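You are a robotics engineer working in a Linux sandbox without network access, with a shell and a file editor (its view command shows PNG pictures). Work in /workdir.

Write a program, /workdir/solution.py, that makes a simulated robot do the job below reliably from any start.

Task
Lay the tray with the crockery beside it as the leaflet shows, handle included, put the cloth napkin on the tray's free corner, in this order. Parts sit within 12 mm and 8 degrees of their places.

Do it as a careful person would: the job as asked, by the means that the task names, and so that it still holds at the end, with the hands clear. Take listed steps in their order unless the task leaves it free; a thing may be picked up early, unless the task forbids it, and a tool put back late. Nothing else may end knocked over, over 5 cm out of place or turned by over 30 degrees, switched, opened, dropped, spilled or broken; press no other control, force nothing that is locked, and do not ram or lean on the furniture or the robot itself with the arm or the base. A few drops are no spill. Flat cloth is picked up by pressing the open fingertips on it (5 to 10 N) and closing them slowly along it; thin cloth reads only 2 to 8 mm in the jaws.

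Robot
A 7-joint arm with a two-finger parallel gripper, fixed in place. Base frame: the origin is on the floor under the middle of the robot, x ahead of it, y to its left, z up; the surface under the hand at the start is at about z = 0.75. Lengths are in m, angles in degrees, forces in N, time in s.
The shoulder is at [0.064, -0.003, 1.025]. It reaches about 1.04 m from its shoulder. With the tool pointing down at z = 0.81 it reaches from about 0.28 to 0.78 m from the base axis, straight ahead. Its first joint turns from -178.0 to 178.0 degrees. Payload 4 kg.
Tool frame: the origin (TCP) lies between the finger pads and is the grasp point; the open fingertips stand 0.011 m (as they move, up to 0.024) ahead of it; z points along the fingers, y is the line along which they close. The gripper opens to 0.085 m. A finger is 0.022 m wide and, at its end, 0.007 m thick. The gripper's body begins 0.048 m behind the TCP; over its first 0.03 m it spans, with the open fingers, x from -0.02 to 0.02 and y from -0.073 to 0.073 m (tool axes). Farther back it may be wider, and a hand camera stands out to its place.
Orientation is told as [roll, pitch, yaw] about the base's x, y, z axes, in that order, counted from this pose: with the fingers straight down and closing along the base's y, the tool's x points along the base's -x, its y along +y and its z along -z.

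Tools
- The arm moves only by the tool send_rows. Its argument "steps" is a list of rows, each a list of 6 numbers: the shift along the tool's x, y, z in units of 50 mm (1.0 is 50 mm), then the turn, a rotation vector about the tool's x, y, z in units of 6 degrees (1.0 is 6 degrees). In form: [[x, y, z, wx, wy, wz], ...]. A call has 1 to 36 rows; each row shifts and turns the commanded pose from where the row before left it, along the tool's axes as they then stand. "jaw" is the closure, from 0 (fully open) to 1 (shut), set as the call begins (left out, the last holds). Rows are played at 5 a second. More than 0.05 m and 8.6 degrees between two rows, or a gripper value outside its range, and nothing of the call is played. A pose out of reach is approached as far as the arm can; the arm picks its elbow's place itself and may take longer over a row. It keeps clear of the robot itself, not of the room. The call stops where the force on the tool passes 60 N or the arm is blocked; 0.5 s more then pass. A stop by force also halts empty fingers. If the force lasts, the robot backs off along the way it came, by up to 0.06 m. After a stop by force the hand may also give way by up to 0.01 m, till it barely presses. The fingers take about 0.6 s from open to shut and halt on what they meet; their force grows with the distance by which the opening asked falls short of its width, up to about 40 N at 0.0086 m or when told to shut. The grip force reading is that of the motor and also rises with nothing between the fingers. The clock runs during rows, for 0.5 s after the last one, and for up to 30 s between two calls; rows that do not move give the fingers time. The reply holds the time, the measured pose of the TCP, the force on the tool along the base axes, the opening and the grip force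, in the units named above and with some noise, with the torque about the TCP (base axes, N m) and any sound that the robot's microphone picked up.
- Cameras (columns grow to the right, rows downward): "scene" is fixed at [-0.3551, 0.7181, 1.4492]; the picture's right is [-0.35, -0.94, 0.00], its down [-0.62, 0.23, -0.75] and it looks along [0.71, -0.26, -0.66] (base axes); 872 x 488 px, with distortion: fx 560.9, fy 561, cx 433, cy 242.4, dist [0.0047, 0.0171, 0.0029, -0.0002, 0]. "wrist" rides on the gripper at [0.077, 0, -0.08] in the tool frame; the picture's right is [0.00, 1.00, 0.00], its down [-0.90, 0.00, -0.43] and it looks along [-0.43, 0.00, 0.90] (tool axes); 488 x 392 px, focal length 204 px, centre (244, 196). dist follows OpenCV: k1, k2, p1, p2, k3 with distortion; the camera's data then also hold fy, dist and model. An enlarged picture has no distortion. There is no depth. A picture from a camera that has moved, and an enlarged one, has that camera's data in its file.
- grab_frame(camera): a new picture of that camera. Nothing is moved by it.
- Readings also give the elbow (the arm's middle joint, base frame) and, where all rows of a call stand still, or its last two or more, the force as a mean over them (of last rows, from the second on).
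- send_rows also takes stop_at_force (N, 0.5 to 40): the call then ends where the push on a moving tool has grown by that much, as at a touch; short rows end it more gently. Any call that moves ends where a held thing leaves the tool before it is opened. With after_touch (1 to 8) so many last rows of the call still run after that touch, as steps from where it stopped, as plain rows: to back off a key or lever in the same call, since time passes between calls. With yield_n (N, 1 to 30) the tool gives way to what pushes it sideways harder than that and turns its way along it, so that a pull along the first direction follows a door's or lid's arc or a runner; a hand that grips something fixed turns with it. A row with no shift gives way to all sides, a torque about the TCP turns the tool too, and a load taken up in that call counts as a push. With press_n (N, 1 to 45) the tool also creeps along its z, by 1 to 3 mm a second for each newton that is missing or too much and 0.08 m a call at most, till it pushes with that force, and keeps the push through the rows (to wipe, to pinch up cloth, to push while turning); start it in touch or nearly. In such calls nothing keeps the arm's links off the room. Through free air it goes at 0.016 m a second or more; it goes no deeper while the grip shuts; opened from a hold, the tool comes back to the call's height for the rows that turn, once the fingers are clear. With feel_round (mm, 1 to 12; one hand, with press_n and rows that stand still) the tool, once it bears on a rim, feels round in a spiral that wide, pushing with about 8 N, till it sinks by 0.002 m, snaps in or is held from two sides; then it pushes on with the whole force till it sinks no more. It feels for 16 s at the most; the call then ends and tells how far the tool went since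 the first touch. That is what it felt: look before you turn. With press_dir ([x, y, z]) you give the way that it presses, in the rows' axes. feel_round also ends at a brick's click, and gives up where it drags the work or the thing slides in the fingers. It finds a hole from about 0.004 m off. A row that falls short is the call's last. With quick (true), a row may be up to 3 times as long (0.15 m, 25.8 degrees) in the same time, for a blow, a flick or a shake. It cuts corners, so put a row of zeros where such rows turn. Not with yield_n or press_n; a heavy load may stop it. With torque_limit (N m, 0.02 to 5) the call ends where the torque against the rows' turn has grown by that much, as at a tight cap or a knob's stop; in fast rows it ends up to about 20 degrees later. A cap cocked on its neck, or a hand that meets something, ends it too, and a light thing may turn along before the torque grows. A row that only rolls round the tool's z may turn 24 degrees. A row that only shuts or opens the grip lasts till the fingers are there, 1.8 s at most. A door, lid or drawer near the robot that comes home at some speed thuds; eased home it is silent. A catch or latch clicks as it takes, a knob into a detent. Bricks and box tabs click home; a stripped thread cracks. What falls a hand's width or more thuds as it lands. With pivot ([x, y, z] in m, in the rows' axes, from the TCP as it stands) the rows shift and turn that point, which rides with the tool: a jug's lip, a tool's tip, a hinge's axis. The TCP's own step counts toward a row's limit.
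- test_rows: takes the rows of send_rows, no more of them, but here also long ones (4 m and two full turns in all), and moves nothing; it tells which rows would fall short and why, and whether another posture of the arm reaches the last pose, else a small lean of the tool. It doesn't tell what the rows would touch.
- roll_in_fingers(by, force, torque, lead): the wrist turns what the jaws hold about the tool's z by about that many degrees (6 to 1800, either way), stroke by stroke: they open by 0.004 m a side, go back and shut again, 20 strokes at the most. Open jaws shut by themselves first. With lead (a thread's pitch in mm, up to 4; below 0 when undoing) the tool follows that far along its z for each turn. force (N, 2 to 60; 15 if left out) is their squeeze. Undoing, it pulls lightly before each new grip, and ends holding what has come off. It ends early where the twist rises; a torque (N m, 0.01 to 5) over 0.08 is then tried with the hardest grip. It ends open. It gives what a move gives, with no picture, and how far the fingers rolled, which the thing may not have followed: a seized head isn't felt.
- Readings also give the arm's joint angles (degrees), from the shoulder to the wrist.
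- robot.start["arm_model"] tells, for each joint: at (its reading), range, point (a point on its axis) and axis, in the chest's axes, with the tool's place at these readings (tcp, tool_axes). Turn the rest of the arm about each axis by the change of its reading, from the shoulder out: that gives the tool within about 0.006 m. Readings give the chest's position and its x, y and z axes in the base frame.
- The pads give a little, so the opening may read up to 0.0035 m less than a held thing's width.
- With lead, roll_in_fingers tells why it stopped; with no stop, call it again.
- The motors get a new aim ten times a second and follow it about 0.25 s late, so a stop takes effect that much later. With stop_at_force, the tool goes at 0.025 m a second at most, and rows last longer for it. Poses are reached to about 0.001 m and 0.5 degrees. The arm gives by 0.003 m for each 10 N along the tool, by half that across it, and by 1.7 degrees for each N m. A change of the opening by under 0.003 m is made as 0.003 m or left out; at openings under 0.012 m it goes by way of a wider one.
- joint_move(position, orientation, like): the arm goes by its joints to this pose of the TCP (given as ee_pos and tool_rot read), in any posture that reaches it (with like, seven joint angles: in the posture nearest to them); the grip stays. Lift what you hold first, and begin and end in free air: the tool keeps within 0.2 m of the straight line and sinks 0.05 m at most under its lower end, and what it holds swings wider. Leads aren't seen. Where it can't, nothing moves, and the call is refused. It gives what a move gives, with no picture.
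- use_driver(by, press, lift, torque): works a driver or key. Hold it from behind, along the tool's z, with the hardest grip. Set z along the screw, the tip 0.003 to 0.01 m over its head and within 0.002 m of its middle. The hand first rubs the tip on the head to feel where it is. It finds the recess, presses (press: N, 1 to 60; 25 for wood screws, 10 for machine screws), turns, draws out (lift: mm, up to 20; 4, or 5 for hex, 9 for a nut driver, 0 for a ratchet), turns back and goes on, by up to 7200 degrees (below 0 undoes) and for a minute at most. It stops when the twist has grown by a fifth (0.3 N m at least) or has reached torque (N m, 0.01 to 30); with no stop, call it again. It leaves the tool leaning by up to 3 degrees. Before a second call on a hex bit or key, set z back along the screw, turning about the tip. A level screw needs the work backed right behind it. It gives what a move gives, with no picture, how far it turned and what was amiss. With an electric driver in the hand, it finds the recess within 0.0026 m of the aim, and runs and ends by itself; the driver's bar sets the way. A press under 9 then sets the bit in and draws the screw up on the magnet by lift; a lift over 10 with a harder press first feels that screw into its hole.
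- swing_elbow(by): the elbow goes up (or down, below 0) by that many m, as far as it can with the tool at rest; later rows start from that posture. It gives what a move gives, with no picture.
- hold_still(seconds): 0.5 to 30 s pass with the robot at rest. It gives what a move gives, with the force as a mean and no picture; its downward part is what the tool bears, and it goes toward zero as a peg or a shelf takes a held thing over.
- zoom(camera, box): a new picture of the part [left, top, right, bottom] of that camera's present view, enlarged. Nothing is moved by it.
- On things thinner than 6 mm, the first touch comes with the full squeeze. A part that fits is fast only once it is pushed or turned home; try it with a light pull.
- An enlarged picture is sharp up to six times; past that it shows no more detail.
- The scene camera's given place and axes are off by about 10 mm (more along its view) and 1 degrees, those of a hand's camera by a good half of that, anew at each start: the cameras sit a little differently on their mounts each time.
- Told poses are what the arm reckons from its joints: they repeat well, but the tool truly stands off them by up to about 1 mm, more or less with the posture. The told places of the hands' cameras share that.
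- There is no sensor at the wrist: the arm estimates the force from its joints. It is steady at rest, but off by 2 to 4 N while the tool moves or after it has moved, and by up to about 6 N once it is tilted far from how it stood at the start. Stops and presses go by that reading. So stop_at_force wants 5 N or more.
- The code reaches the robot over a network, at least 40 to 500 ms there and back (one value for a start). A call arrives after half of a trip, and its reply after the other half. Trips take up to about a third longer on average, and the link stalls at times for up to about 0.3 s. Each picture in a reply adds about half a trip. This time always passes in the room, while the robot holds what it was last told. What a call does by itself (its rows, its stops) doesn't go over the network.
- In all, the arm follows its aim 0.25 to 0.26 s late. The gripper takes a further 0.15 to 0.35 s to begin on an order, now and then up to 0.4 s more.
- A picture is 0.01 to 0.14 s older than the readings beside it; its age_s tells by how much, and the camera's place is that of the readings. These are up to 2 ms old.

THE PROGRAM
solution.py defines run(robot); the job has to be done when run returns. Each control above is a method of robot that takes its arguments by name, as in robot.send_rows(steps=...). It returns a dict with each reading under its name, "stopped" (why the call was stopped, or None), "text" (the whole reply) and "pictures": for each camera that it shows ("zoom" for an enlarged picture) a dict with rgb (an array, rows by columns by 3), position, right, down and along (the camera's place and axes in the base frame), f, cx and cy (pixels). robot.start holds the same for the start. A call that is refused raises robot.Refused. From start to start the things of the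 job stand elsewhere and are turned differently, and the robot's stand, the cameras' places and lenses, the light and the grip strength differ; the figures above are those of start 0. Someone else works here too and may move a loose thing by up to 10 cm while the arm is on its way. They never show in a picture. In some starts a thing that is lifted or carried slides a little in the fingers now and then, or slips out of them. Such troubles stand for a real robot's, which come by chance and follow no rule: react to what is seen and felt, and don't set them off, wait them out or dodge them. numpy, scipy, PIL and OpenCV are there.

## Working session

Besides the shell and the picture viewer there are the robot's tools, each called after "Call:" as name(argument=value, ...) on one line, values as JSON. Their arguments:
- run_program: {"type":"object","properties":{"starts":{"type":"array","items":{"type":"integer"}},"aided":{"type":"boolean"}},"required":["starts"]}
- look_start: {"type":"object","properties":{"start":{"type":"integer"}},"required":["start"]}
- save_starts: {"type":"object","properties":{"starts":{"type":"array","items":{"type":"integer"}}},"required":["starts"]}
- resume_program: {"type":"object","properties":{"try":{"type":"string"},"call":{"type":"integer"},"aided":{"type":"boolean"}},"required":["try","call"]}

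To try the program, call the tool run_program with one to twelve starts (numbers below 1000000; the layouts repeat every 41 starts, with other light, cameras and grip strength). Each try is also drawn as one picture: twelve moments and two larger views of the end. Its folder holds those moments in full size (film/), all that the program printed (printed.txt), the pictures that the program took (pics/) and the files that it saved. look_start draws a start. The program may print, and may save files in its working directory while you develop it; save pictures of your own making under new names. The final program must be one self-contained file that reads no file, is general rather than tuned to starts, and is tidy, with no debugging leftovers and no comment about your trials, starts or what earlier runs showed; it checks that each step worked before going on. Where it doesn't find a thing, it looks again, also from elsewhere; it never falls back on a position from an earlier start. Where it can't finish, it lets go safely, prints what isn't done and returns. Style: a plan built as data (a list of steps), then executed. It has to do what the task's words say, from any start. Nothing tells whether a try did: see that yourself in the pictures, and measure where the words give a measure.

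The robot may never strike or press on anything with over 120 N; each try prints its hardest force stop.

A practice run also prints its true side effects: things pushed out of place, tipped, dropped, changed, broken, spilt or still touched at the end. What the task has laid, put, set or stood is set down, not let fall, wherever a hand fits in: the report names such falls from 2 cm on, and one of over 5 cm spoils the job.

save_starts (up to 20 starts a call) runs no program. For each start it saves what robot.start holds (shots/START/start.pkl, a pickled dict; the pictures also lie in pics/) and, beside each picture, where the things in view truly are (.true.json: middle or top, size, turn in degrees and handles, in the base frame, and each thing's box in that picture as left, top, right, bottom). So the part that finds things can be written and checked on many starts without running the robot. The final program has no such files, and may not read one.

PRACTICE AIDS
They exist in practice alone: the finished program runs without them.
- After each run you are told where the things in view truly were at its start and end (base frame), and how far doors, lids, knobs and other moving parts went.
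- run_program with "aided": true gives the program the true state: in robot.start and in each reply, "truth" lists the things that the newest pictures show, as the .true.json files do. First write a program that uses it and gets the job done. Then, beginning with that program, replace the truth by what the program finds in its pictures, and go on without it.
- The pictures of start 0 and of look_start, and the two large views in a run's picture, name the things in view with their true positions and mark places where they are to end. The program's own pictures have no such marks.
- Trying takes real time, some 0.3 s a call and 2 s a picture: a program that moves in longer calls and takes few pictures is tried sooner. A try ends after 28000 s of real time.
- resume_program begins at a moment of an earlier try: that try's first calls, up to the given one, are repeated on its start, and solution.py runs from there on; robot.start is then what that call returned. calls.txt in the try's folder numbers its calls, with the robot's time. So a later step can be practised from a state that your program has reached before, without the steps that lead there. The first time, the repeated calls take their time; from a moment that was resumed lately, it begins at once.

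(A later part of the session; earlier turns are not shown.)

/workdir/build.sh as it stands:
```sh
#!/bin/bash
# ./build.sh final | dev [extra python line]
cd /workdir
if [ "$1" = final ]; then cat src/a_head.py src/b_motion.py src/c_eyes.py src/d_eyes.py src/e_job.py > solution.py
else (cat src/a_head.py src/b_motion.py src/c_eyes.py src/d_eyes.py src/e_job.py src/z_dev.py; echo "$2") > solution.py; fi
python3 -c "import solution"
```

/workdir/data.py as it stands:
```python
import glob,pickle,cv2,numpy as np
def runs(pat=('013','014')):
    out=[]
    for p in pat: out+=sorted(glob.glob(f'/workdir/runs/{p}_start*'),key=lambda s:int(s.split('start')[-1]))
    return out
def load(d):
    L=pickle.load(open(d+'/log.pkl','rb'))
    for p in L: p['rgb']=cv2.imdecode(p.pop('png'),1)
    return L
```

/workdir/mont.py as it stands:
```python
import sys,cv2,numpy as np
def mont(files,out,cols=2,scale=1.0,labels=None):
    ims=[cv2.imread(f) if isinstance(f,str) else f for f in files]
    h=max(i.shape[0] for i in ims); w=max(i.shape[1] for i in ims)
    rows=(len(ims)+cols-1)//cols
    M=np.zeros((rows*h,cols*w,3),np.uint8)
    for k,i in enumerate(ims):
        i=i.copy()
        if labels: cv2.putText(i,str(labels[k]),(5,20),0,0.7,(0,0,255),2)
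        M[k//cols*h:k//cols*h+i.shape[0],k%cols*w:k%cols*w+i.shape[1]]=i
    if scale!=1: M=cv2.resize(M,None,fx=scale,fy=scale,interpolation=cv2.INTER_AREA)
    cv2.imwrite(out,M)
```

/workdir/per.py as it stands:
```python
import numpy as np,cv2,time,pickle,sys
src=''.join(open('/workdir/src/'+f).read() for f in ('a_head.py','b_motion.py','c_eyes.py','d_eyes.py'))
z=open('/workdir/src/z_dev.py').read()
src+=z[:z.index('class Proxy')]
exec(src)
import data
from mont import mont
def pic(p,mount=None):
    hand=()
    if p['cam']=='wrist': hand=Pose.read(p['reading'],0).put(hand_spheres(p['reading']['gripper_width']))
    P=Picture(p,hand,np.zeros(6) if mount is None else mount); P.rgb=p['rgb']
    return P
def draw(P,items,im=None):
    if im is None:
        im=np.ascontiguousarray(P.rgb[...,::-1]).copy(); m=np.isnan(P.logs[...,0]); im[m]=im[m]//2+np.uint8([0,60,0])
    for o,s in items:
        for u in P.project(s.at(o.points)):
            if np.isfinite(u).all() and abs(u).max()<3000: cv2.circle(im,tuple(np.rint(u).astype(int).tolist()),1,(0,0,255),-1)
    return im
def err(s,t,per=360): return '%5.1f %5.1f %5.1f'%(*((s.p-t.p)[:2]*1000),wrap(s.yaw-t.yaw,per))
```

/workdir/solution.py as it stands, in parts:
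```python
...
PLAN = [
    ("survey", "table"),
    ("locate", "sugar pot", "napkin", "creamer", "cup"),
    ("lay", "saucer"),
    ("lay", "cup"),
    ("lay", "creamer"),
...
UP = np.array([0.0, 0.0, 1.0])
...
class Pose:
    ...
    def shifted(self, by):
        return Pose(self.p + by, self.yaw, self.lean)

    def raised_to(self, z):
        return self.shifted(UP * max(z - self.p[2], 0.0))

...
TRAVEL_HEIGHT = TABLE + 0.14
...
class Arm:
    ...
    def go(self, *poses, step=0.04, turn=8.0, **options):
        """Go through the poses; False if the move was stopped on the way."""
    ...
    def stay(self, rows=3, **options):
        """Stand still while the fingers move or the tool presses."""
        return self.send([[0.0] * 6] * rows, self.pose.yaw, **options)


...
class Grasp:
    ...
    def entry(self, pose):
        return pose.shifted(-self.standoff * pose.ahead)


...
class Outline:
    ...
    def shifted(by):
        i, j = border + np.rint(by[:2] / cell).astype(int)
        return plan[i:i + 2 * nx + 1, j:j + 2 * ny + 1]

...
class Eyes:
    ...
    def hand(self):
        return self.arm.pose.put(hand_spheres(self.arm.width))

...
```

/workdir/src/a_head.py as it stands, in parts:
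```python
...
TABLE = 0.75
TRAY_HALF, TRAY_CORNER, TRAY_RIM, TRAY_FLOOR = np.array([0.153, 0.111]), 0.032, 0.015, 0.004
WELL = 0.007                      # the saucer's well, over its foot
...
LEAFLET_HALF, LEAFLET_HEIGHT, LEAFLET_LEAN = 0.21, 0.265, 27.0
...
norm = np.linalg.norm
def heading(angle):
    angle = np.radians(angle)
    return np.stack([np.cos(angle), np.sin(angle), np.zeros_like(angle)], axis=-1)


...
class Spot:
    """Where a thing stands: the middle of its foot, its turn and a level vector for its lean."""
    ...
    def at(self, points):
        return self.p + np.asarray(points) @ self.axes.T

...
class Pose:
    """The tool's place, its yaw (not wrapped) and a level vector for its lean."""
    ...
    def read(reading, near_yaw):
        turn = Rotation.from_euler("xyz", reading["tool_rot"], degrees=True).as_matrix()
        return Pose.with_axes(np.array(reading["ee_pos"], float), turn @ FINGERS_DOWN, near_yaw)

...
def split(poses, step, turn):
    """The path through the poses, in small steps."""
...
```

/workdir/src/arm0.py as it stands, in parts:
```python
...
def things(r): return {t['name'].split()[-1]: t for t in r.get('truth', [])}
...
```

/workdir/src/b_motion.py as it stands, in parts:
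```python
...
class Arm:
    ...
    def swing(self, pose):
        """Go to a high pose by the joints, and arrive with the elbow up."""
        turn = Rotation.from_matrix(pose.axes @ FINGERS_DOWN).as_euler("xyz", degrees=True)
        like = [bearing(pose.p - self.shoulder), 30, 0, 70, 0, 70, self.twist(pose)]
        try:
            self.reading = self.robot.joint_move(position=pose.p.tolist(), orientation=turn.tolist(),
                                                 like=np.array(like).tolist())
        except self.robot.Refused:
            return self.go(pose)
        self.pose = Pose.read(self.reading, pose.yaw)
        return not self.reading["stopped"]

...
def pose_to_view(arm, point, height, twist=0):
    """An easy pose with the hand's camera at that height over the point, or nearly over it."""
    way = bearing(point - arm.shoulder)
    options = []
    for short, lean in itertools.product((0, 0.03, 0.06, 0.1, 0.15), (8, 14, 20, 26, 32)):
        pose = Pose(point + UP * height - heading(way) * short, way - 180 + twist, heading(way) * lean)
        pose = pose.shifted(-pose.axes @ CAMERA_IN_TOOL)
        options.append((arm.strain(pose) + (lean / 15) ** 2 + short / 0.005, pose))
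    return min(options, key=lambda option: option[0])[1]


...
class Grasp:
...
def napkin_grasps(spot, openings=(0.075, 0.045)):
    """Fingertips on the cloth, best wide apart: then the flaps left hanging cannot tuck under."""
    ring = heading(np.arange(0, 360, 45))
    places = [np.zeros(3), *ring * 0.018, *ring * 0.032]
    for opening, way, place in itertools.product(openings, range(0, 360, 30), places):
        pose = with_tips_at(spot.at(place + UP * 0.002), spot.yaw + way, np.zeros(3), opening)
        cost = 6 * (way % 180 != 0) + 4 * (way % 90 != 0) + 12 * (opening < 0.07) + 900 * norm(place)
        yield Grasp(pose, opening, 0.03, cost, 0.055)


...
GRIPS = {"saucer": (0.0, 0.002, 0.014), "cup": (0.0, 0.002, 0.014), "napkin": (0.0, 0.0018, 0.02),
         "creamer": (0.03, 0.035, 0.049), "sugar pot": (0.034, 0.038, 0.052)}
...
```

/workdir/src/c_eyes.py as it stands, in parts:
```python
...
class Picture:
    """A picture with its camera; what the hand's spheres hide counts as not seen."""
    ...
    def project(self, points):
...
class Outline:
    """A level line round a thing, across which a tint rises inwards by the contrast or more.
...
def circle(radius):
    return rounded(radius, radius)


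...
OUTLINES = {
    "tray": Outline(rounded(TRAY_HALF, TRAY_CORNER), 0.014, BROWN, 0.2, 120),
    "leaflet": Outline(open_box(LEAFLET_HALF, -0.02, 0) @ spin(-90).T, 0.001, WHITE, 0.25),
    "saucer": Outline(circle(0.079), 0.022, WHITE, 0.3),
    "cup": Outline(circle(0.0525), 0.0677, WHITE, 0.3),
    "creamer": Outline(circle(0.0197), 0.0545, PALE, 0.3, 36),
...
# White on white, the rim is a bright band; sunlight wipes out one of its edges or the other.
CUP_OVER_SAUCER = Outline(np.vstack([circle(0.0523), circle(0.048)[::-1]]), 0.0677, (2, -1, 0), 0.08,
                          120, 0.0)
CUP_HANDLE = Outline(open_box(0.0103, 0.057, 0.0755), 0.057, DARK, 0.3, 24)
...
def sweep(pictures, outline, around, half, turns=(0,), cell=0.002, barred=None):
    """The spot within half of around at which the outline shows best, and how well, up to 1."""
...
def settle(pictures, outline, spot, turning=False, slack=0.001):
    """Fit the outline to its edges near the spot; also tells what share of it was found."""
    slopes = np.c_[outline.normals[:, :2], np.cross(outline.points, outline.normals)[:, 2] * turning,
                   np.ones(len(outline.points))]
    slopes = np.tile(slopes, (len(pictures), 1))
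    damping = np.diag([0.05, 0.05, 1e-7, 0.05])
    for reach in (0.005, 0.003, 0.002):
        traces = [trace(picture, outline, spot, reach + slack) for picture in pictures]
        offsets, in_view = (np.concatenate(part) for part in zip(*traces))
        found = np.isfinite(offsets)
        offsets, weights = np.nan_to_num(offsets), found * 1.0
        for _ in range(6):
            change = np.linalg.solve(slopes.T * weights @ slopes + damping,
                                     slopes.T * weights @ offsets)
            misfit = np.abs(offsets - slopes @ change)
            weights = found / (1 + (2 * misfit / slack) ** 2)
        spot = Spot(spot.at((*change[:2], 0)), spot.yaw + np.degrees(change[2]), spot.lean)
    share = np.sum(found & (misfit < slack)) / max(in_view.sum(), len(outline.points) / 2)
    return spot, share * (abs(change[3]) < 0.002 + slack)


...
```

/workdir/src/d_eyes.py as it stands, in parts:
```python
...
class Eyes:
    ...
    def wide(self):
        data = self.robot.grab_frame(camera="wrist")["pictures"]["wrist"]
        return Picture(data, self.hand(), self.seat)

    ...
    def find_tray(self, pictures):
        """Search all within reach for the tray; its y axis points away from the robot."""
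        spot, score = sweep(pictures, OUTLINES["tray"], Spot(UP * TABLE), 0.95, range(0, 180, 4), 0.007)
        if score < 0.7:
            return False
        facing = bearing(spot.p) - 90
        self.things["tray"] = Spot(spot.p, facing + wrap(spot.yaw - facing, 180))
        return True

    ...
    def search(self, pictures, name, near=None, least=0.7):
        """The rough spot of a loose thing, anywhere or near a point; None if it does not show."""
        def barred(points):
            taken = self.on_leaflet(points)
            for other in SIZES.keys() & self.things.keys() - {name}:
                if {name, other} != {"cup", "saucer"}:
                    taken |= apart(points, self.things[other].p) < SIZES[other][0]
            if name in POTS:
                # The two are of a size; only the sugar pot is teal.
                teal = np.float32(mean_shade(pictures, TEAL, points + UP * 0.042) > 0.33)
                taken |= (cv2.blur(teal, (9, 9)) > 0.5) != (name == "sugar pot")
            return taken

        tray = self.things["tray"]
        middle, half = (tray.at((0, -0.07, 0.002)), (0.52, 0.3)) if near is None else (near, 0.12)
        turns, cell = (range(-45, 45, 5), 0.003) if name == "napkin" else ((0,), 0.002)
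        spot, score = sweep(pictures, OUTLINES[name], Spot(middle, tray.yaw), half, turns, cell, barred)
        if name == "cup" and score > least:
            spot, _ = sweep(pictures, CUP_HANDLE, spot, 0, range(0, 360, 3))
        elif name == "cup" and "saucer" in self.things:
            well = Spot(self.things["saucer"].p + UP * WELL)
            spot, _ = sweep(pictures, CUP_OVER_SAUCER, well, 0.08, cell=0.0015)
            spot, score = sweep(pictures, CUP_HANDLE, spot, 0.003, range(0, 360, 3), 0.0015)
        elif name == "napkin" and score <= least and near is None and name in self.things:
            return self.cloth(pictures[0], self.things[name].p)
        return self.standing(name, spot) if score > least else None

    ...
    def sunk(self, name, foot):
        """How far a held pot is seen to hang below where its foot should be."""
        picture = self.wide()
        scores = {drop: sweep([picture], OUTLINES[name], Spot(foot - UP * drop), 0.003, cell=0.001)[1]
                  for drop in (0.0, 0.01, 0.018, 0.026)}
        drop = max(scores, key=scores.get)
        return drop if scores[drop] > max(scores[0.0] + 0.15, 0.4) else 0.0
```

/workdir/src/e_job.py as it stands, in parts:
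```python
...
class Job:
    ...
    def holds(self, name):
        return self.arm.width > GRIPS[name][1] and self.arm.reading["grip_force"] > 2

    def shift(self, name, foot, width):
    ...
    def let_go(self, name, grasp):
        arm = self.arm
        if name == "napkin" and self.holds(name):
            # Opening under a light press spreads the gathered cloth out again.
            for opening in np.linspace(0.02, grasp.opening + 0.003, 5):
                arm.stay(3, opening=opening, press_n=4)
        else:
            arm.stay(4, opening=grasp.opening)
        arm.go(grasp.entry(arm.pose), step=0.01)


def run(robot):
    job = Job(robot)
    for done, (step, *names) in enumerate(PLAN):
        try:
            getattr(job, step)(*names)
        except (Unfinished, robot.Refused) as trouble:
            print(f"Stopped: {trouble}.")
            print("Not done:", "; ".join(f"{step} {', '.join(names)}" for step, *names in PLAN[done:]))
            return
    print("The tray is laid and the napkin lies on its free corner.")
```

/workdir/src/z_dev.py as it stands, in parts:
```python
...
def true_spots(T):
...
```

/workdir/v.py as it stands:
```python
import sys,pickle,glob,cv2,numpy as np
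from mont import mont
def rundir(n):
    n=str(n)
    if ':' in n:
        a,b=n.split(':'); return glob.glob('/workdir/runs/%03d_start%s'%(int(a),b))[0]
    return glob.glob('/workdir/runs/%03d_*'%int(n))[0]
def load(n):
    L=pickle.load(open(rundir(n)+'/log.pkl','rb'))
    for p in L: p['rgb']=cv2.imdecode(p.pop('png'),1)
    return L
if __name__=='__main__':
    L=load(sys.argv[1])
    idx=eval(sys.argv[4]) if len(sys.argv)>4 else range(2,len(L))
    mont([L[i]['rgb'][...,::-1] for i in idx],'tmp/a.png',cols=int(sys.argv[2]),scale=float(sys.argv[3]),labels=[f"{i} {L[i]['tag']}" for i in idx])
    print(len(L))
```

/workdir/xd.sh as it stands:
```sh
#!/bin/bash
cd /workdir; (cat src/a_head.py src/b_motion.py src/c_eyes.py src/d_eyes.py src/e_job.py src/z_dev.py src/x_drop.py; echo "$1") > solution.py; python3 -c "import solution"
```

```bash
cd /workdir && for d in runs/020_start14 runs/020_start9 runs/023_start5 runs/025_start14; do grep -hE " (pick|carry|set_down) napkin " $d/trace.txt | grep -v true | sed -E 's/ q \[[^]]*\]//' | cut -c1-150 | tail -n +3 | head -9; grep -A4 'if name == "napkin":' $d/solution.py | grep -B1 -A1 "opening=opening" | head -4; done
```

```text
127 pick napkin t=202 n=7 [0.4736, 0.3233, 0.7677] F [-0.2, 0.9, 2.8] w 0.0751 g 0.2 STOP stopped in row 7: the force on the tool changed by as much a
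128 pick napkin t=204 n=3 [0.4739, 0.3235, 0.7672] F [-1.3, 0.5, 8.3] w 0.0756 g 1.7  
129 pick napkin t=205 n=2 [0.4743, 0.3238, 0.7718] F [0.8, 1.0, 8.1] w 0.06 g 2.0  
130 pick napkin t=208 n=2 [0.4738, 0.324, 0.7747] F [1.6, 1.9, 7.0] w 0.0449 g 1.0  
131 pick napkin t=209 n=2 [0.474, 0.3237, 0.7762] F [-0.6, -0.9, 7.5] w 0.0283 g 1.7  
132 pick napkin t=211 n=2 [0.4739, 0.324, 0.7772] F [-1.0, -0.8, 7.3] w 0.0151 g 1.6  
133 pick napkin t=217 n=2 [0.475, 0.3246, 0.7769] F [0.4, 0.3, 6.5] w 0.0056 g 4.8  
134 carry napkin t=219 n=5 [0.4723, 0.3226, 0.8211] F [0.6, 2.3, -0.2] w 0.0036 g 36.5  
135 carry napkin t=222 n=10 [0.5928, 0.4012, 0.824] F [0.5, 0.4, -0.9] w 0.0036 g 36.8  
            for opening in np.linspace(grasp.opening, shut, 6)[1:]:
                arm.stay(2, opening=opening, press_n=7)
--
112 pick napkin t=215 n=7 [0.2618, 0.3931, 0.7678] F [0.6, -1.0, 1.0] w 0.0751 g 0.5 STOP stopped in row 7: the force on the tool changed by as much a
113 pick napkin t=217 n=3 [0.2621, 0.3931, 0.767] F [0.6, -1.8, 8.2] w 0.0759 g 2.6  
114 pick napkin t=219 n=2 [0.2621, 0.3942, 0.7721] F [3.4, -0.6, 8.8] w 0.058 g 2.6  
115 pick napkin t=221 n=2 [0.2616, 0.3939, 0.7745] F [0.3, 0.1, 8.3] w 0.0447 g 2.5  
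116 pick napkin t=223 n=2 [0.2612, 0.394, 0.7764] F [0.4, -1.0, 8.3] w 0.0291 g 1.3  
117 pick napkin t=225 n=2 [0.261, 0.3931, 0.7771] F [-0.3, -0.5, 8.1] w 0.0143 g 1.4  
118 pick napkin t=231 n=2 [0.2625, 0.3941, 0.7768] F [0.7, 1.0, 7.0] w 0.0057 g 5.5  
119 carry napkin t=233 n=5 [0.2607, 0.3918, 0.8214] F [0.7, 0.4, -2.0] w 0.0036 g 29.0  
120 carry napkin t=236 n=10 [0.3832, 0.4707, 0.8245] F [0.6, 0.5, 0.2] w 0.0036 g 28.8  
            for opening in np.linspace(grasp.opening, shut, 6)[1:]:
                arm.stay(2, opening=opening, press_n=7)
--
114 pick napkin t=182 n=2 [0.4379, 0.288, 0.7712] F [1.0, 2.0, 7.6] w 0.0605 g 2.0  
115 pick napkin t=184 n=2 [0.4376, 0.2878, 0.7741] F [0.4, -0.8, 7.2] w 0.0454 g 1.9  
116 pick napkin t=186 n=2 [0.4377, 0.2879, 0.7758] F [1.3, 0.7, 8.4] w 0.0299 g 1.6  
117 pick napkin t=187 n=2 [0.4375, 0.2878, 0.7767] F [0.1, 0.7, 7.7] w 0.0148 g 1.4  
118 pick napkin t=193 n=2 [0.439, 0.2885, 0.7765] F [0.8, 1.3, 7.5] w 0.0047 g 6.7  
119 carry napkin t=196 n=8 [0.4349, 0.2875, 0.8466] F [1.1, 1.3, -1.7] w 0.0043 g 5.4  
120 carry napkin t=198 n=10 [0.5588, 0.3661, 0.8493] F [1.7, 2.5, 0.6] w 0.0043 g 5.7  
121 set_down napkin t=203 n=20 [0.5601, 0.3666, 0.7812] F [0.7, 1.2, 2.9] w 0.0043 g 6.2 STOP stopped in row 20: the force on the tool changed by as m
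            for opening in np.linspace(grasp.opening, shut, 6)[1:]:
                arm.stay(2, opening=opening, press_n=7)
        elif arm.go(grasp.pose, step=0.005, stop_at_force=10):
164 pick napkin t=250 n=2 [0.475, 0.3239, 0.7717] F [-0.2, 1.7, 8.4] w 0.0592 g 2.8  
165 pick napkin t=252 n=2 [0.4747, 0.3241, 0.7745] F [-1.5, 1.6, 8.7] w 0.0449 g 2.0  
166 pick napkin t=253 n=2 [0.4743, 0.3236, 0.7763] F [-0.6, 1.4, 7.1] w 0.0295 g 1.2  
167 pick napkin t=255 n=2 [0.4743, 0.3239, 0.7771] F [-2.1, 0.6, 7.4] w 0.0137 g 1.7  
168 pick napkin t=261 n=2 [0.4751, 0.3241, 0.777] F [0.2, 2.0, 7.2] w 0.0048 g 5.7  
169 carry napkin t=263 n=8 [0.4726, 0.3229, 0.8464] F [-1.2, 1.7, 1.0] w 0.0043 g 5.3  
170 carry napkin t=264 n=3 [0.503, 0.3425, 0.8495] F [-1.4, 2.0, -0.3] w 0.0043 g 5.8  
171 carry napkin t=266 n=3 [0.534, 0.3626, 0.8503] F [-1.5, 1.6, 1.3] w 0.0043 g 5.4  
172 carry napkin t=267 n=3 [0.5627, 0.3825, 0.8492] F [-0.7, 1.2, 1.1] w 0.0043 g 5.5  
            for opening in np.linspace(grasp.opening, shut, 6)[1:]:
                arm.stay(2, opening=opening, press_n=7)
        elif arm.go(grasp.pose, step=0.005, stop_at_force=10):
```

```bash
cd /workdir && python3 - <<'E'
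def sub(path, old, new):
    s=open(path).read(); assert s.count(old)==1,(path,old,s.count(old)); open(path,'w').write(s.replace(old,new))
J='src/e_job.py'
sub(J,'''        return self.arm.width > GRIPS[name][1] and self.arm.reading["grip_force"] > 2
''','''        squeezing = name == "napkin" or self.arm.reading["grip_force"] > 4
        return squeezing and self.arm.width > GRIPS[name][1]
''')
E
cat >> src/x_drop.py <<'E'
def naps(rng):
    u = rng.uniform
    return [('saucer', None), ('cup', None), ('creamer', None), ('sugar pot', None), ('napkin', (u(0.06, 0.1), u(-0.14, -0.09), 0.004)), ('napkin', (u(0.06, 0.1), u(-0.09, -0.05), 0.004))]
E
./xd.sh "DROPS = naps"
```

```text
(no output)
```

Call:
run_program(starts=[43,47,52,58], aided=true)

```text
start 43: the program ran to its end; ended at 340 s after 264 calls; force stops 0; side effects: none; picture: runs/027_start43/film.png
truly, at the start (base frame, m): saucer middle [0.582, 0.344, 0.761], turned 133.0 degrees; coffee cup middle [0.188, 0.741, 0.784], turned 27.0 degrees; steel creamer middle [0.077, 0.67, 0.777], turned -60.0 degrees; small sugar pot middle [0.432, 0.266, 0.778], turned -37.0 degrees; cloth napkin middle [0.332, 0.393, 0.752], its own corners [[0.253, 0.401, 0.751], [0.26, 0.387, 0.753], [0.261, 0.392, 0.753], [0.259, 0.396, 0.755]], 28% lying open; tray's free corner top [0.449, 0.472, 0.754], turned -44.0 degrees
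truly, at the end (base frame, m): saucer middle [0.376, 0.59, 0.765], turned 148.0 degrees; coffee cup middle [0.381, 0.577, 0.796], turned -62.0 degrees; steel creamer middle [0.505, 0.564, 0.781], turned -45.0 degrees; small sugar pot middle [0.545, 0.525, 0.782], turned -28.0 degrees; cloth napkin middle [0.454, 0.469, 0.759], its own corners [[0.505, 0.443, 0.757], [0.513, 0.462, 0.755], [0.524, 0.476, 0.755], [0.529, 0.471, 0.758]], 25% lying open; tray's free corner top [0.45, 0.472, 0.754], turned -44.0 degrees; wooden tray middle [0.415, 0.553, 0.757], turned -44.0 degrees; leaflet middle [0.634, 0.724, 0.883], turned -44.0 degrees
DROPPED napkin [ 0.085 -0.117  0.004] [ 0.089 -0.122  0.015] None 0.22 195
   laid [ 0.086 -0.031  0.013] None None 0.2 227
DROPPED napkin [ 0.098 -0.075  0.004] [ 0.091 -0.069  0.014] None 0.23 247
   laid [ 0.085 -0.033  0.009] None None 0.25 264

start 47: the program ran to its end; ended at 359 s after 284 calls; force stops 0; side effects: none; picture: runs/027_start47/film.png
truly, at the start (base frame, m): saucer middle [0.612, 0.29, 0.761], turned -45.0 degrees; coffee cup middle [0.303, 0.654, 0.784], turned 73.0 degrees; steel creamer middle [0.138, 0.564, 0.777], turned -32.0 degrees; small sugar pot middle [0.477, 0.174, 0.778], turned -52.0 degrees; cloth napkin middle [0.403, 0.322, 0.752], its own corners [[0.324, 0.33, 0.751], [0.331, 0.316, 0.753], [0.332, 0.322, 0.753], [0.33, 0.325, 0.755]], 28% lying open; tray's free corner top [0.52, 0.401, 0.754], turned -44.0 degrees
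truly, at the end (base frame, m): saucer middle [0.444, 0.522, 0.765], turned -29.0 degrees; coffee cup middle [0.451, 0.506, 0.796], turned -65.0 degrees; steel creamer middle [0.575, 0.492, 0.781], turned -45.0 degrees; small sugar pot middle [0.614, 0.454, 0.782], turned -52.0 degrees; cloth napkin middle [0.52, 0.397, 0.76], its own corners [[0.565, 0.368, 0.755], [0.563, 0.372, 0.756], [0.568, 0.381, 0.755], [0.582, 0.384, 0.756]], 17% lying open; tray's free corner top [0.52, 0.402, 0.754], turned -44.0 degrees; wooden tray middle [0.485, 0.483, 0.757], turned -44.0 degrees; leaflet middle [0.643, 0.713, 0.883], turned -46.0 degrees
DROPPED napkin [ 0.088 -0.125  0.004] [ 0.092 -0.125  0.016] None 0.18 186
   laid [ 0.084 -0.033  0.01 ] None None 0.18 246
DROPPED napkin [ 0.091 -0.059  0.004] [ 0.09  -0.06   0.016] None 0.14 267
   laid [ 0.084 -0.036  0.01 ] None None 0.17 284

start 52: the program ran to its end; ended at 402 s after 271 calls; force stops 0; side effects: none; picture: runs/027_start52/film.png
truly, at the start (base frame, m): saucer middle [0.578, 0.387, 0.761], turned -41.0 degrees; coffee cup middle [0.256, 0.774, 0.784], turned 2.0 degrees; steel creamer middle [0.136, 0.711, 0.777], turned -70.0 degrees; small sugar pot middle [0.447, 0.29, 0.778], turned -37.0 degrees; cloth napkin middle [0.367, 0.428, 0.752], its own corners [[0.289, 0.436, 0.751], [0.295, 0.422, 0.753], [0.297, 0.428, 0.753], [0.294, 0.431, 0.755]], 28% lying open; tray's free corner top [0.485, 0.508, 0.754], turned -44.0 degrees; wooden tray middle [0.449, 0.589, 0.757], turned -44.0 degrees
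truly, at the end (base frame, m): saucer middle [0.407, 0.631, 0.765], turned -26.0 degrees; coffee cup middle [0.414, 0.617, 0.796], turned -66.0 degrees; steel creamer middle [0.538, 0.597, 0.781], turned -41.0 degrees; small sugar pot middle [0.578, 0.561, 0.782], turned -37.0 degrees; cloth napkin middle [0.483, 0.505, 0.761], its own corners [[0.449, 0.447, 0.762], [0.462, 0.455, 0.756], [0.467, 0.456, 0.759], [0.487, 0.435, 0.756]], 23% lying open; tray's free corner top [0.485, 0.508, 0.754], turned -44.0 degrees; wooden tray middle [0.45, 0.589, 0.757], turned -44.0 degrees; leaflet middle [0.609, 0.796, 0.883], turned -37.0 degrees
DROPPED napkin [ 0.08  -0.14   0.004] [ 0.085 -0.142  0.014] None 0.21 202
   laid [ 0.081 -0.039  0.014] None None 0.2 234
DROPPED napkin [ 0.095 -0.086  0.004] [ 0.094 -0.085  0.017] None 0.21 254
   laid [ 0.081 -0.035  0.011] None None 0.23 271

start 58: the program ran to its end; ended at 331 s after 236 calls; force stops 0; side effects: none; picture: runs/027_start58/film.png
truly, at the start (base frame, m): saucer middle [0.537, 0.37, 0.761], turned -65.0 degrees; coffee cup middle [0.159, 0.805, 0.784], turned 27.0 degrees; steel creamer middle [0.007, 0.682, 0.777], turned -37.0 degrees; small sugar pot middle [0.42, 0.28, 0.778], turned -48.0 degrees; cloth napkin middle [0.296, 0.428, 0.752], its own corners [[0.218, 0.436, 0.751], [0.225, 0.422, 0.753], [0.226, 0.428, 0.753], [0.224, 0.431, 0.755]], 28% lying open; tray's free corner top [0.414, 0.508, 0.754], turned -44.0 degrees; wooden tray middle [0.379, 0.589, 0.757], turned -44.0 degrees
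truly, at the end (base frame, m): saucer middle [0.339, 0.629, 0.765], turned -65.0 degrees; coffee cup middle [0.348, 0.618, 0.796], turned -61.0 degrees; steel creamer middle [0.468, 0.598, 0.781], turned -43.0 degrees; small sugar pot middle [0.508, 0.561, 0.782], turned -48.0 degrees; cloth napkin middle [0.415, 0.506, 0.76], its own corners [[0.444, 0.5, 0.755], [0.452, 0.498, 0.755], [0.484, 0.508, 0.756], [0.49, 0.512, 0.758]], 25% lying open; tray's free corner top [0.414, 0.508, 0.754], turned -44.0 degrees; wooden tray middle [0.379, 0.589, 0.757], turned -44.0 degrees; leaflet middle [0.568, 0.755, 0.883], turned -39.0 degrees
DROPPED napkin [ 0.092 -0.094  0.004] [ 0.077 -0.094  0.016] None 0.22 181
   laid [ 0.086 -0.031  0.009] None None 0.25 198
DROPPED napkin [ 0.079 -0.062  0.004] [ 0.068 -0.062  0.017] None 0.21 219
   laid [ 0.082 -0.034  0.01 ] None None 0.25 236
```

```bash
cd /workdir && python3 - <<'E'
from v import *
ims=[];lab=[]
for r in ('27:43','27:47','27:52','27:58'):
    L=load(r); c=[p for p in L if p['zoom'] and p['tag'].endswith('napkin')]
    c=c[1:]
    idx=np.unique(np.linspace(0,len(c)-1,6).round().astype(int)).tolist()
    idx+= [idx[-1]]*(6-len(idx))
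    for i in idx:
        p=c[i]; ims.append(cv2.resize(p['rgb'][...,::-1],(300,260))); lab.append(r+' %d %.2f'%(p['call'],p['truth']['napkin']['lies_open']))
mont(ims,'tmp/a.png',cols=6,scale=0.8,labels=lab)
E
```

```text
(no output)
```

View /workdir/tmp/a.png

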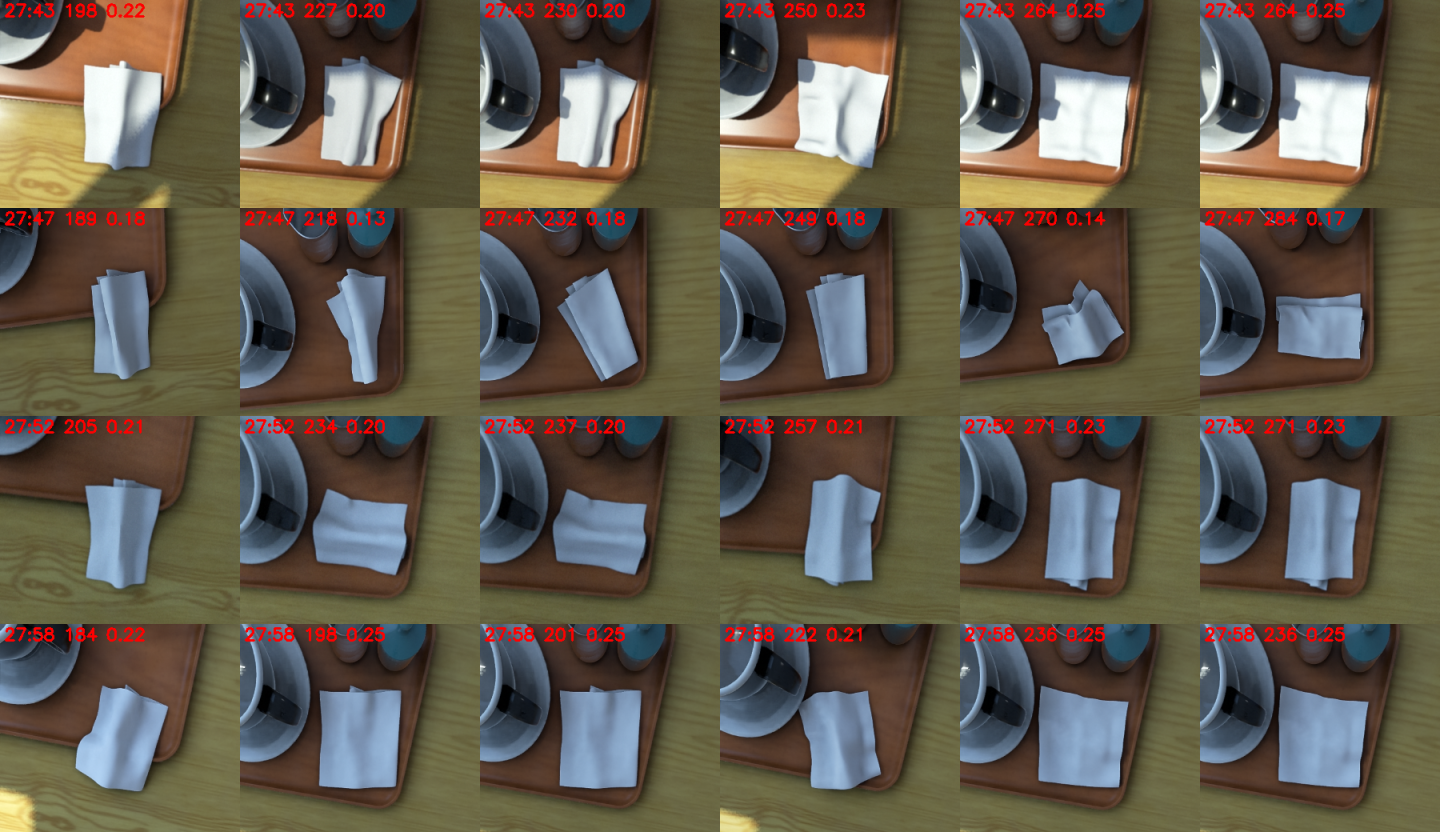

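```bash
cd /workdir && cat > t40.py <<'E'
from per import *
import glob
ims=[];lab=[]
for d in ['027_start43','027_start47','027_start52','027_start58','023_start22','023_start5','023_start31','023_start40']:
    L=pickle.load(open('runs/'+d+'/log.pkl','rb')); best=None
    T=true_spots(L[-1]['truth']); lf=T['leaflet']
    c,s,_=heading(LEAFLET_LEAN); v,u=np.mgrid[0.297:0:-0.001,-0.21:0.21:0.001]
    G=lf.at(np.dstack([u,v*s,v*c]))
    for p in L:
        if p['cam']!='wrist' or p['zoom'] or p['seat'] is None: continue
        p['rgb']=cv2.imdecode(p['png'],1); P=Picture(p,(),p['seat']); px=P.project(G[::20,::20])
        ok=np.mean((px[...,0]>0)&(px[...,0]<488)&(px[...,1]>0)&(px[...,1]<330))
        if best is None or ok>best[0]: best=(ok,P,p)
    px=np.float32(np.nan_to_num(best[1].project(G),nan=-9))
    ims.append(cv2.remap(best[2]['rgb'][...,::-1].copy(),px[...,0],px[...,1],cv2.INTER_CUBIC)); lab.append(d)
mont(ims,'tmp/a.png',cols=4,scale=0.85,labels=lab)
E
python3 t40.py
```

```text
(no output)
```

View /workdir/tmp/a.png

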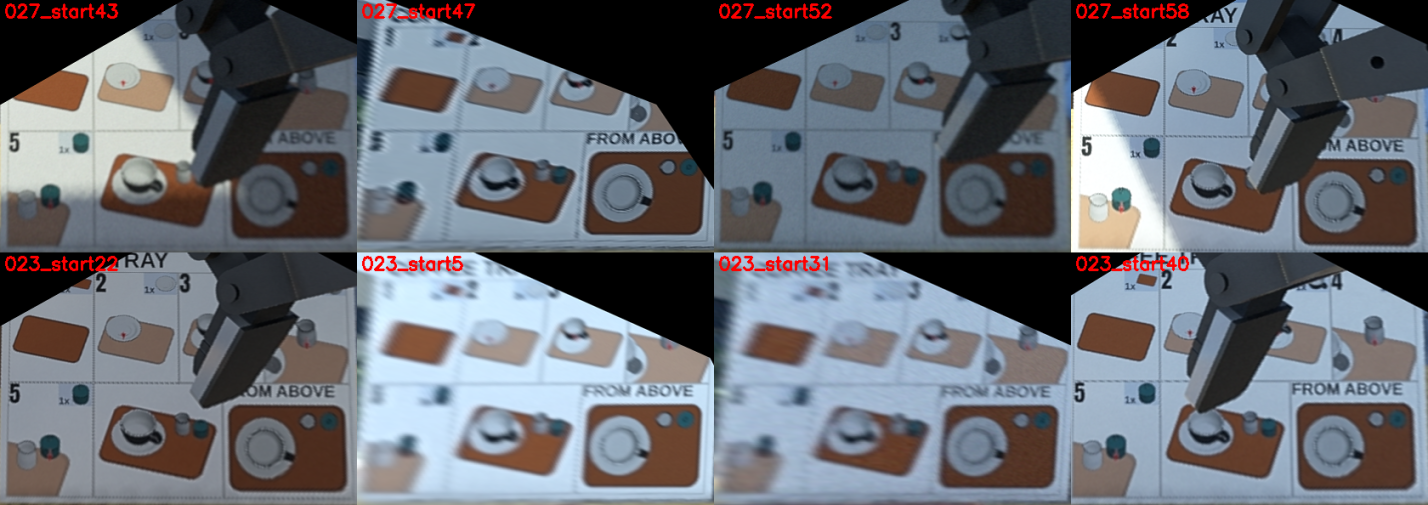

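```bash
cd /workdir && python3 - <<'E'
def sub(path, old, new):
    s=open(path).read(); assert s.count(old)==1,(path,old,s.count(old)); open(path,'w').write(s.replace(old,new))
J='src/e_job.py'
sub(J,'''        arm.go(grasp.entry(arm.pose), step=0.01)


def run(robot):''','''        arm.go(grasp.entry(arm.pose), step=0.01)

    def give_up(self):
        """Set down whatever is still between the fingers, and raise the hand."""
        arm = self.arm
        if arm.reading["grip_force"] > 3:
            arm.go(arm.pose.shifted(-UP * 0.14), step=0.004, stop_at_force=6)
            arm.stay(4, opening=arm.width + 0.02)
            arm.go(arm.pose.shifted(-0.03 * arm.pose.ahead), step=0.01)
        arm.go(arm.pose.raised_to(TRAVEL_HEIGHT), step=0.02)


def run(robot):''')
sub(J,'''            print("Not done:", "; ".join(f"{step} {', '.join(names)}" for step, *names in PLAN[done:]))
            return
''','''            for step, *names in PLAN[done:]:
                print(f"Not done: {step} {', '.join(names)}")
            job.give_up()
            return
''')
E
./build.sh final; wc -l solution.py; awk 'length>100 {print FILENAME": "FNR": "length}' src/{a_head,b_motion,c_eyes,d_eyes,e_job}.py; python3 -m pyflakes solution.py 2>&1 | head; python3 - <<'E'
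import re
s=open('/workdir/solution.py').read()
for n in sorted(set(re.findall(r'def (\w+)',s))|set(re.findall(r'^([A-Z_]+)(?:, ([A-Z_]+))*',s,re.M) and re.findall(r'\b[A-Z][A-Z_]{2,}\b',s))):
    if len(re.findall(r'\b'+n+r'\b',s))<2: print('unused?',n)
E
cat src/e_job.py | sed -n 85,290p
```

```text
1245 solution.py
src/b_motion.py: 115: 101
src/b_motion.py: 132: 103
src/b_motion.py: 244: 101
src/c_eyes.py: 102: 101
src/c_eyes.py: 164: 101
src/d_eyes.py: 33: 104
src/d_eyes.py: 131: 104
src/d_eyes.py: 194: 102
src/e_job.py: 119: 102
python3.13: No module named pyflakes
unused? MORPH_OPEN
unused? TCP
                    if exact is not None:
                        self.things[name] = exact
                        return exact
                point = spot.p
        raise Unfinished(f"the {name} was not found standing on the table or the tray")

    def look_round(self, name, rough):
        """Measure a piece of crockery from three places, since it may rest aslant on a rim."""
        pictures = []
        for side in (0, -0.06, 0.06):
            wide = self.look_down(rough.p + heading(bearing(rough.p) + 90) * side, 0.28)
            pictures.append(self.eyes.enlarged(wide, name, rough))
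        return self.eyes.measure(pictures, name, rough)

    def look_over_tray(self):
        """Make sure where the tray and the leaflet stand, since handling may shift them."""
        for x in (0, -0.1, 0.1):
            picture = self.look_down(self.things["tray"].at((x, -0.06, 0)), 0.38)
            if self.eyes.follow_tray([picture], 0.003):
                self.eyes.find_leaflet([picture])
                return
        raise Unfinished("the tray is no longer to be seen")

    def locate(self, *names):
        """Make sure of these things before anything is carried past them."""
        for name in names:
            self.find(name)

    # -- laying

    def goal(self, name):
        """Where the thing's foot belongs, and the way that it is to point."""
        tray = self.things["tray"]
        x, y, way = LEAFLET.get(name, FREE_CORNER)
        target = self.things["saucer"].p + UP * WELL if name == "cup" else tray.at((x, y, TRAY_FLOOR))
        return target, None if way is None else tray.yaw + way

    def in_place(self, name, spot, limits):
        target, way = self.goal(name)
        distance, angle = (NAPKIN_SLACK + limits[0], 0) if name == "napkin" else limits
        turned = way is not None and abs(wrap(way - spot.yaw)) > angle
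        return apart(spot.p, target) < distance and not turned and not spot.lean.any()

    def turns(self, name, spot, way):
        """The turns that a move may give the thing, each with its cost."""
        if name == "napkin":
            turn = wrap(self.things["tray"].yaw - spot.yaw, 90)
            return [(turn, 0), (turn - 90, 8), (turn + 90, 8)]
        if way is None:
            return [(turn, (turn / 90) ** 2) for turn in range(-135, 136, 15)]
        turn = wrap(way - spot.yaw)
        parts = [(turn * part, 12 - 6 * part) for part in (0.7, 0.5, 0.3, 0) if abs(turn) > 30]
        return [(turn, 0), (turn - np.sign(turn) * 360, 2), *parts]

    def lay(self, name, limits=SNUG):
        """Move the thing until it measures in its place."""
        for attempt in range(ATTEMPTS + 1):
            spot = self.find(name)
            if self.in_place(name, spot, limits if attempt < 4 else PASSABLE):
                return
            if attempt == ATTEMPTS or name == "saucer" and "cup" in self.things \
                    and self.eyes.over_saucer(self.things["cup"].p):
                break
            if name in SIZES and self.eyes.on_tray(spot.p, SIZES[name][0]) and not spot.lean.any():
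                self.things[name] = self.look_round(name, spot) or spot
            self.bring(name)
            self.look_over_tray()
        raise Unfinished(f"the {name} is not in its place")

    def bring(self, name):
        """Try once to bring the thing to its place, and note where it should be then."""
        arm, spot, (target, way) = self.arm, self.things[name], self.goal(name)
        sliding = name == "napkin" and self.eyes.on_tray(spot.p) and apart(spot.p, target) < 0.09
        grasps = GRASPS[name](spot)
        if sliding:
            grasps = [grasp for grasp in napkin_grasps(spot, (0.04, 0.02))
                      if self.eyes.on_tray(grasp.pose.p)]
        move = plan_move(arm, name, grasps, target, self.turns(name, spot, way), self.things)
        if not self.approach(name, move.grasp):
            return
        if sliding:
            self.slide(move)
        elif not self.pick(name, move.grasp):
            return
        elif not self.carry(name, move):
            target = spot.p + (arm.pose.p - move.grasp.entry(move.grasp.pose).p) * (1, 1, 0)
        self.things[name] = Spot(target, spot.yaw + arm.pose.yaw - move.grasp.pose.yaw)

    def check(self, *names):
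        for name in names:
            self.lay(name, PASSABLE)

    def withdraw(self, _):
        self.travel(pose_to_view(self.arm, self.things["tray"].at((0, -0.12, 0)), 0.35))

    # -- handling

    def holds(self, name):
        squeezing = name == "napkin" or self.arm.reading["grip_force"] > 4
        return squeezing and self.arm.width > GRIPS[name][1]

    def shift(self, name, foot, width):
        """None while the thing sits in the fingers as it did, else how far it may have sunk."""
        arm = self.arm
        if name in POTS:
            sunk = self.eyes.sunk(name, arm.pose.p + arm.pose.axes @ foot)
            if sunk or arm.width < width - 0.002:
                return max(sunk, 0.018)
        return 0.0 if arm.width > width + 0.002 else None

    def approach(self, name, grasp):
        """Bring the open fingers before the thing; False if it is seen to be gone."""
        entry = grasp.entry(grasp.pose)
        self.travel(entry, grasp.opening)
        return self.arm.is_at(entry) and self.eyes.still_there(name)

    def press_cloth(self, grasp, force):
        self.arm.go(grasp.pose.shifted(-UP * 0.004), step=0.005, stop_at_force=5)
        self.arm.stay(press_n=force)

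    def slide(self, move):
        """Shift the napkin under the fingertips, which does not gather it."""
        arm = self.arm
        self.press_cloth(move.grasp, 5)
        there = move.place.shifted(UP * (arm.pose.p[2] - move.place.p[2]))
        arm.go(there, step=0.003, turn=2, press_n=5)
        arm.go(move.grasp.entry(arm.pose), step=0.01)

    def pick(self, name, grasp):
        """Take hold of the thing; False if it is felt not to be between the fingers."""
        arm, (shut, _, most) = self.arm, GRIPS[name]
        if name == "napkin":
            self.press_cloth(grasp, 7)
            for opening in np.linspace(grasp.opening, shut, 6)[1:]:
                arm.stay(2, opening=opening, press_n=7)
        elif arm.go(grasp.pose, step=0.005, stop_at_force=10):
            arm.stay(4, opening=shut)
        else:
            arm.go(grasp.entry(grasp.pose), step=0.01)
            return False
        if self.holds(name) and arm.width < most:
            return True
        self.let_go(name, grasp)
        return False

    def carry(self, name, move):
        """Bring the held thing to its place and set it down; False if it ended elsewhere.

        A thing that shifts in the fingers goes back to the last clear ground that it passed.
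        """
        arm, width, level = self.arm, self.arm.width, min(move.grasp.pose.p[2], move.place.p[2])
        others = {other: spot for other, spot in self.things.items() if other != name}
        spheres = np.vstack([hand_spheres(move.grasp.opening), move.load])
        foot = (self.things[name].p - arm.pose.p) @ arm.pose.axes

        def below():
            return arm.pose.shifted(UP * (level - arm.pose.p[2]))

        way_back, arrived = [], False
        for stop in split(move.route, LEG, 30):
            if not (arm.go(stop, step=0.014, turn=5) and self.holds(name) and arm.is_at(stop)):
                break
            way_back.insert(0, stop)
            sunk = self.shift(name, foot, width)
            if sunk is not None:
                arm.go(*[pose.shifted(UP * sunk) for pose in way_back], step=0.01, turn=5)
                break
            if clearance(below().put(spheres), others) > 0.005:
                way_back = [stop]
        else:
            arrived = True
        if self.holds(name):
            self.set_down(name, move.place if arrived else below())
        self.let_go(name, move.grasp)
        return arrived

    def set_down(self, name, place):
        """Lower the held thing until it is borne."""
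        arm = self.arm
        if name == "saucer":
            # It hangs aslant and levels out only after its foot has touched.
            arm.go(place.shifted(UP * 0.002), step=0.005, stop_at_force=20)
        elif name == "napkin":
            arm.go(place, step=0.004, stop_at_force=6)
        else:
            for force in (6, 10):
                arm.go(place.shifted(-UP * 0.003), step=0.004, stop_at_force=force)
                if arm.pose.p[2] < place.p[2] + 0.004 or not self.holds(name):
                    break

    def let_go(self, name, grasp):
        arm = self.arm
        if name == "napkin" and self.holds(name):
            # Opening under a light press spreads the gathered cloth out again.
            for opening in np.linspace(0.02, grasp.opening + 0.003, 5):
                arm.stay(3, opening=opening, press_n=4)
        else:
            arm.stay(4, opening=grasp.opening)
        arm.go(grasp.entry(arm.pose), step=0.01)

    def give_up(self):
        """Set down whatever is still between the fingers, and raise the hand."""
        arm = self.arm
        if arm.reading["grip_force"] > 3:
            arm.go(arm.pose.shifted(-UP * 0.14), step=0.004, stop_at_force=6)
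            arm.stay(4, opening=arm.width + 0.02)
```

```bash
cd /workdir && python3 - <<'E'
def sub(path, old, new):
    s=open(path).read(); assert s.count(old)==1,(path,old,s.count(old)); open(path,'w').write(s.replace(old,new))
A='src/a_head.py'; B='src/b_motion.py'; C='src/c_eyes.py'; J='src/e_job.py'; D='src/d_eyes.py'
sub(J,'''        squeezing = name == "napkin" or self.arm.reading["grip_force"] > 4
        return squeezing and self.arm.width > GRIPS[name][1]
''','''        """Whether the thing is in the jaws; slack jaws get a moment to close on it."""
        def slack():
            return name != "napkin" and self.arm.reading["grip_force"] < 4

        if slack():
            self.arm.stay()
        return self.arm.width > GRIPS[name][1] and not slack()
''')
sub(J,'''        target = self.things["saucer"].p + UP * WELL if name == "cup" else tray.at((x, y, TRAY_FLOOR))
''','''        target = tray.at((x, y, TRAY_FLOOR))
        if name == "cup":
            target = self.things["saucer"].p + UP * WELL
''')
sub(B,'''            self.reading = self.robot.joint_move(position=pose.p.tolist(), orientation=turn.tolist(),
                                                 like=np.array(like).tolist())''','''            self.reading = self.robot.joint_move(
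                position=pose.p.tolist(), orientation=turn.tolist(), like=np.array(like).tolist())''')
sub(B,'''        pose = Pose(point + UP * height - heading(way) * short, way - 180 + twist, heading(way) * lean)
''','''        camera = point + UP * height - heading(way) * short
        pose = Pose(camera, way - 180 + twist, heading(way) * lean)
''')
sub(B,'''        cost = 6 * (way % 180 != 0) + 4 * (way % 90 != 0) + 12 * (opening < 0.07) + 900 * norm(place)
        yield Grasp(pose, opening, 0.03, cost, 0.055)''','''        cost = 6 * (way % 180 != 0) + 4 * (way % 90 != 0) + 12 * (opening < 0.07)
        yield Grasp(pose, opening, 0.03, cost + 900 * norm(place), 0.055)''')
sub(C,'''CUP_OVER_SAUCER = Outline(np.vstack([circle(0.0523), circle(0.048)[::-1]]), 0.0677, (2, -1, 0), 0.08,
                          120, 0.0)''','''CUP_OVER_SAUCER = Outline(np.vstack([circle(0.0523), circle(0.048)[::-1]]), 0.0677, (2, -1, 0),
                          0.08, 120, 0.0)''')
sub(C,'''    slopes = np.c_[outline.normals[:, :2], np.cross(outline.points, outline.normals)[:, 2] * turning,
                   np.ones(len(outline.points))]
''','''    levers = np.cross(outline.points, outline.normals)[:, 2] * turning
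    slopes = np.c_[outline.normals[:, :2], levers, np.ones(len(levers))]
''')
sub(D,'''        spot, score = sweep(pictures, OUTLINES["tray"], Spot(UP * TABLE), 0.95, range(0, 180, 4), 0.007)''','''        spot, score = sweep(pictures, OUTLINES["tray"], Spot(UP * TABLE), 0.95, range(0, 180, 4),
                            0.007)''')
sub(D,'''        spot, score = sweep(pictures, OUTLINES[name], Spot(middle, tray.yaw), half, turns, cell, barred)''','''        spot, score = sweep(pictures, OUTLINES[name], Spot(middle, tray.yaw), half, turns, cell,
                            barred)''')
sub(D,'''        picture = self.wide()
        scores = {drop: sweep([picture], OUTLINES[name], Spot(foot - UP * drop), 0.003, cell=0.001)[1]''','''        picture, outline = self.wide(), OUTLINES[name]
        scores = {drop: sweep([picture], outline, Spot(foot - UP * drop), 0.003, cell=0.001)[1]''')
E
./build.sh final; awk 'length>100 {print FILENAME": "FNR": "length}' solution.py; cp solution.py bak/final_a.py
cat > judge.py <<'E'
"""Paste-free check of a run's end state: reads the reply text from stdin."""
import re,sys,numpy as np
def wrap(a,p=360): return (a+p/2)%p-p/2
for block in re.split(r'(?=^start \d+:)',sys.stdin.read(),flags=re.M):
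    m=re.match(r'start (\d+)',block)
    if not m: continue
    end=re.search(r'at the end.*',block)[0]
    def get(n):
        q=re.search(n+r' (?:middle|top) \[(.*?)\](?:, turned (-?[\d.]+))?',end); return np.array(eval(q[1])),float(q[2] or 0)
    c,yaw=get('free corner'); 
    t,yaw=get('wooden tray'); yaw-=0.2; R=np.array([[np.cos(np.radians(yaw)),-np.sin(np.radians(yaw))],[np.sin(np.radians(yaw)),np.cos(np.radians(yaw))]])
    out=[]
    for n,xy,w in [('saucer',(-0.0575,0),None),('cup',(-0.0575,0),-20),('creamer',(0.056,0.069),0),('pot',(0.110,0.069),None)]:
        p,y=get(n); p=p[:2].copy()
        if n=='cup': p-=0.0145*np.array([np.cos(np.radians(y)),np.sin(np.radians(y))])
        out.append('%s %.1f'%(n,1000*np.linalg.norm(p-t[:2]-R@xy))+('' if w is None else '/%.0f°'%wrap(y-yaw-w)))
    out.append('napkin %.1f'%(1000*np.linalg.norm((get('napkin')[0]-c)[:2])))
    print(m[1],' '.join(out))
E
ls runs/027_start43
```

```text
calls.txt
film
film.png
log.pkl
pics
printed.txt
solution.py
trace.txt
```

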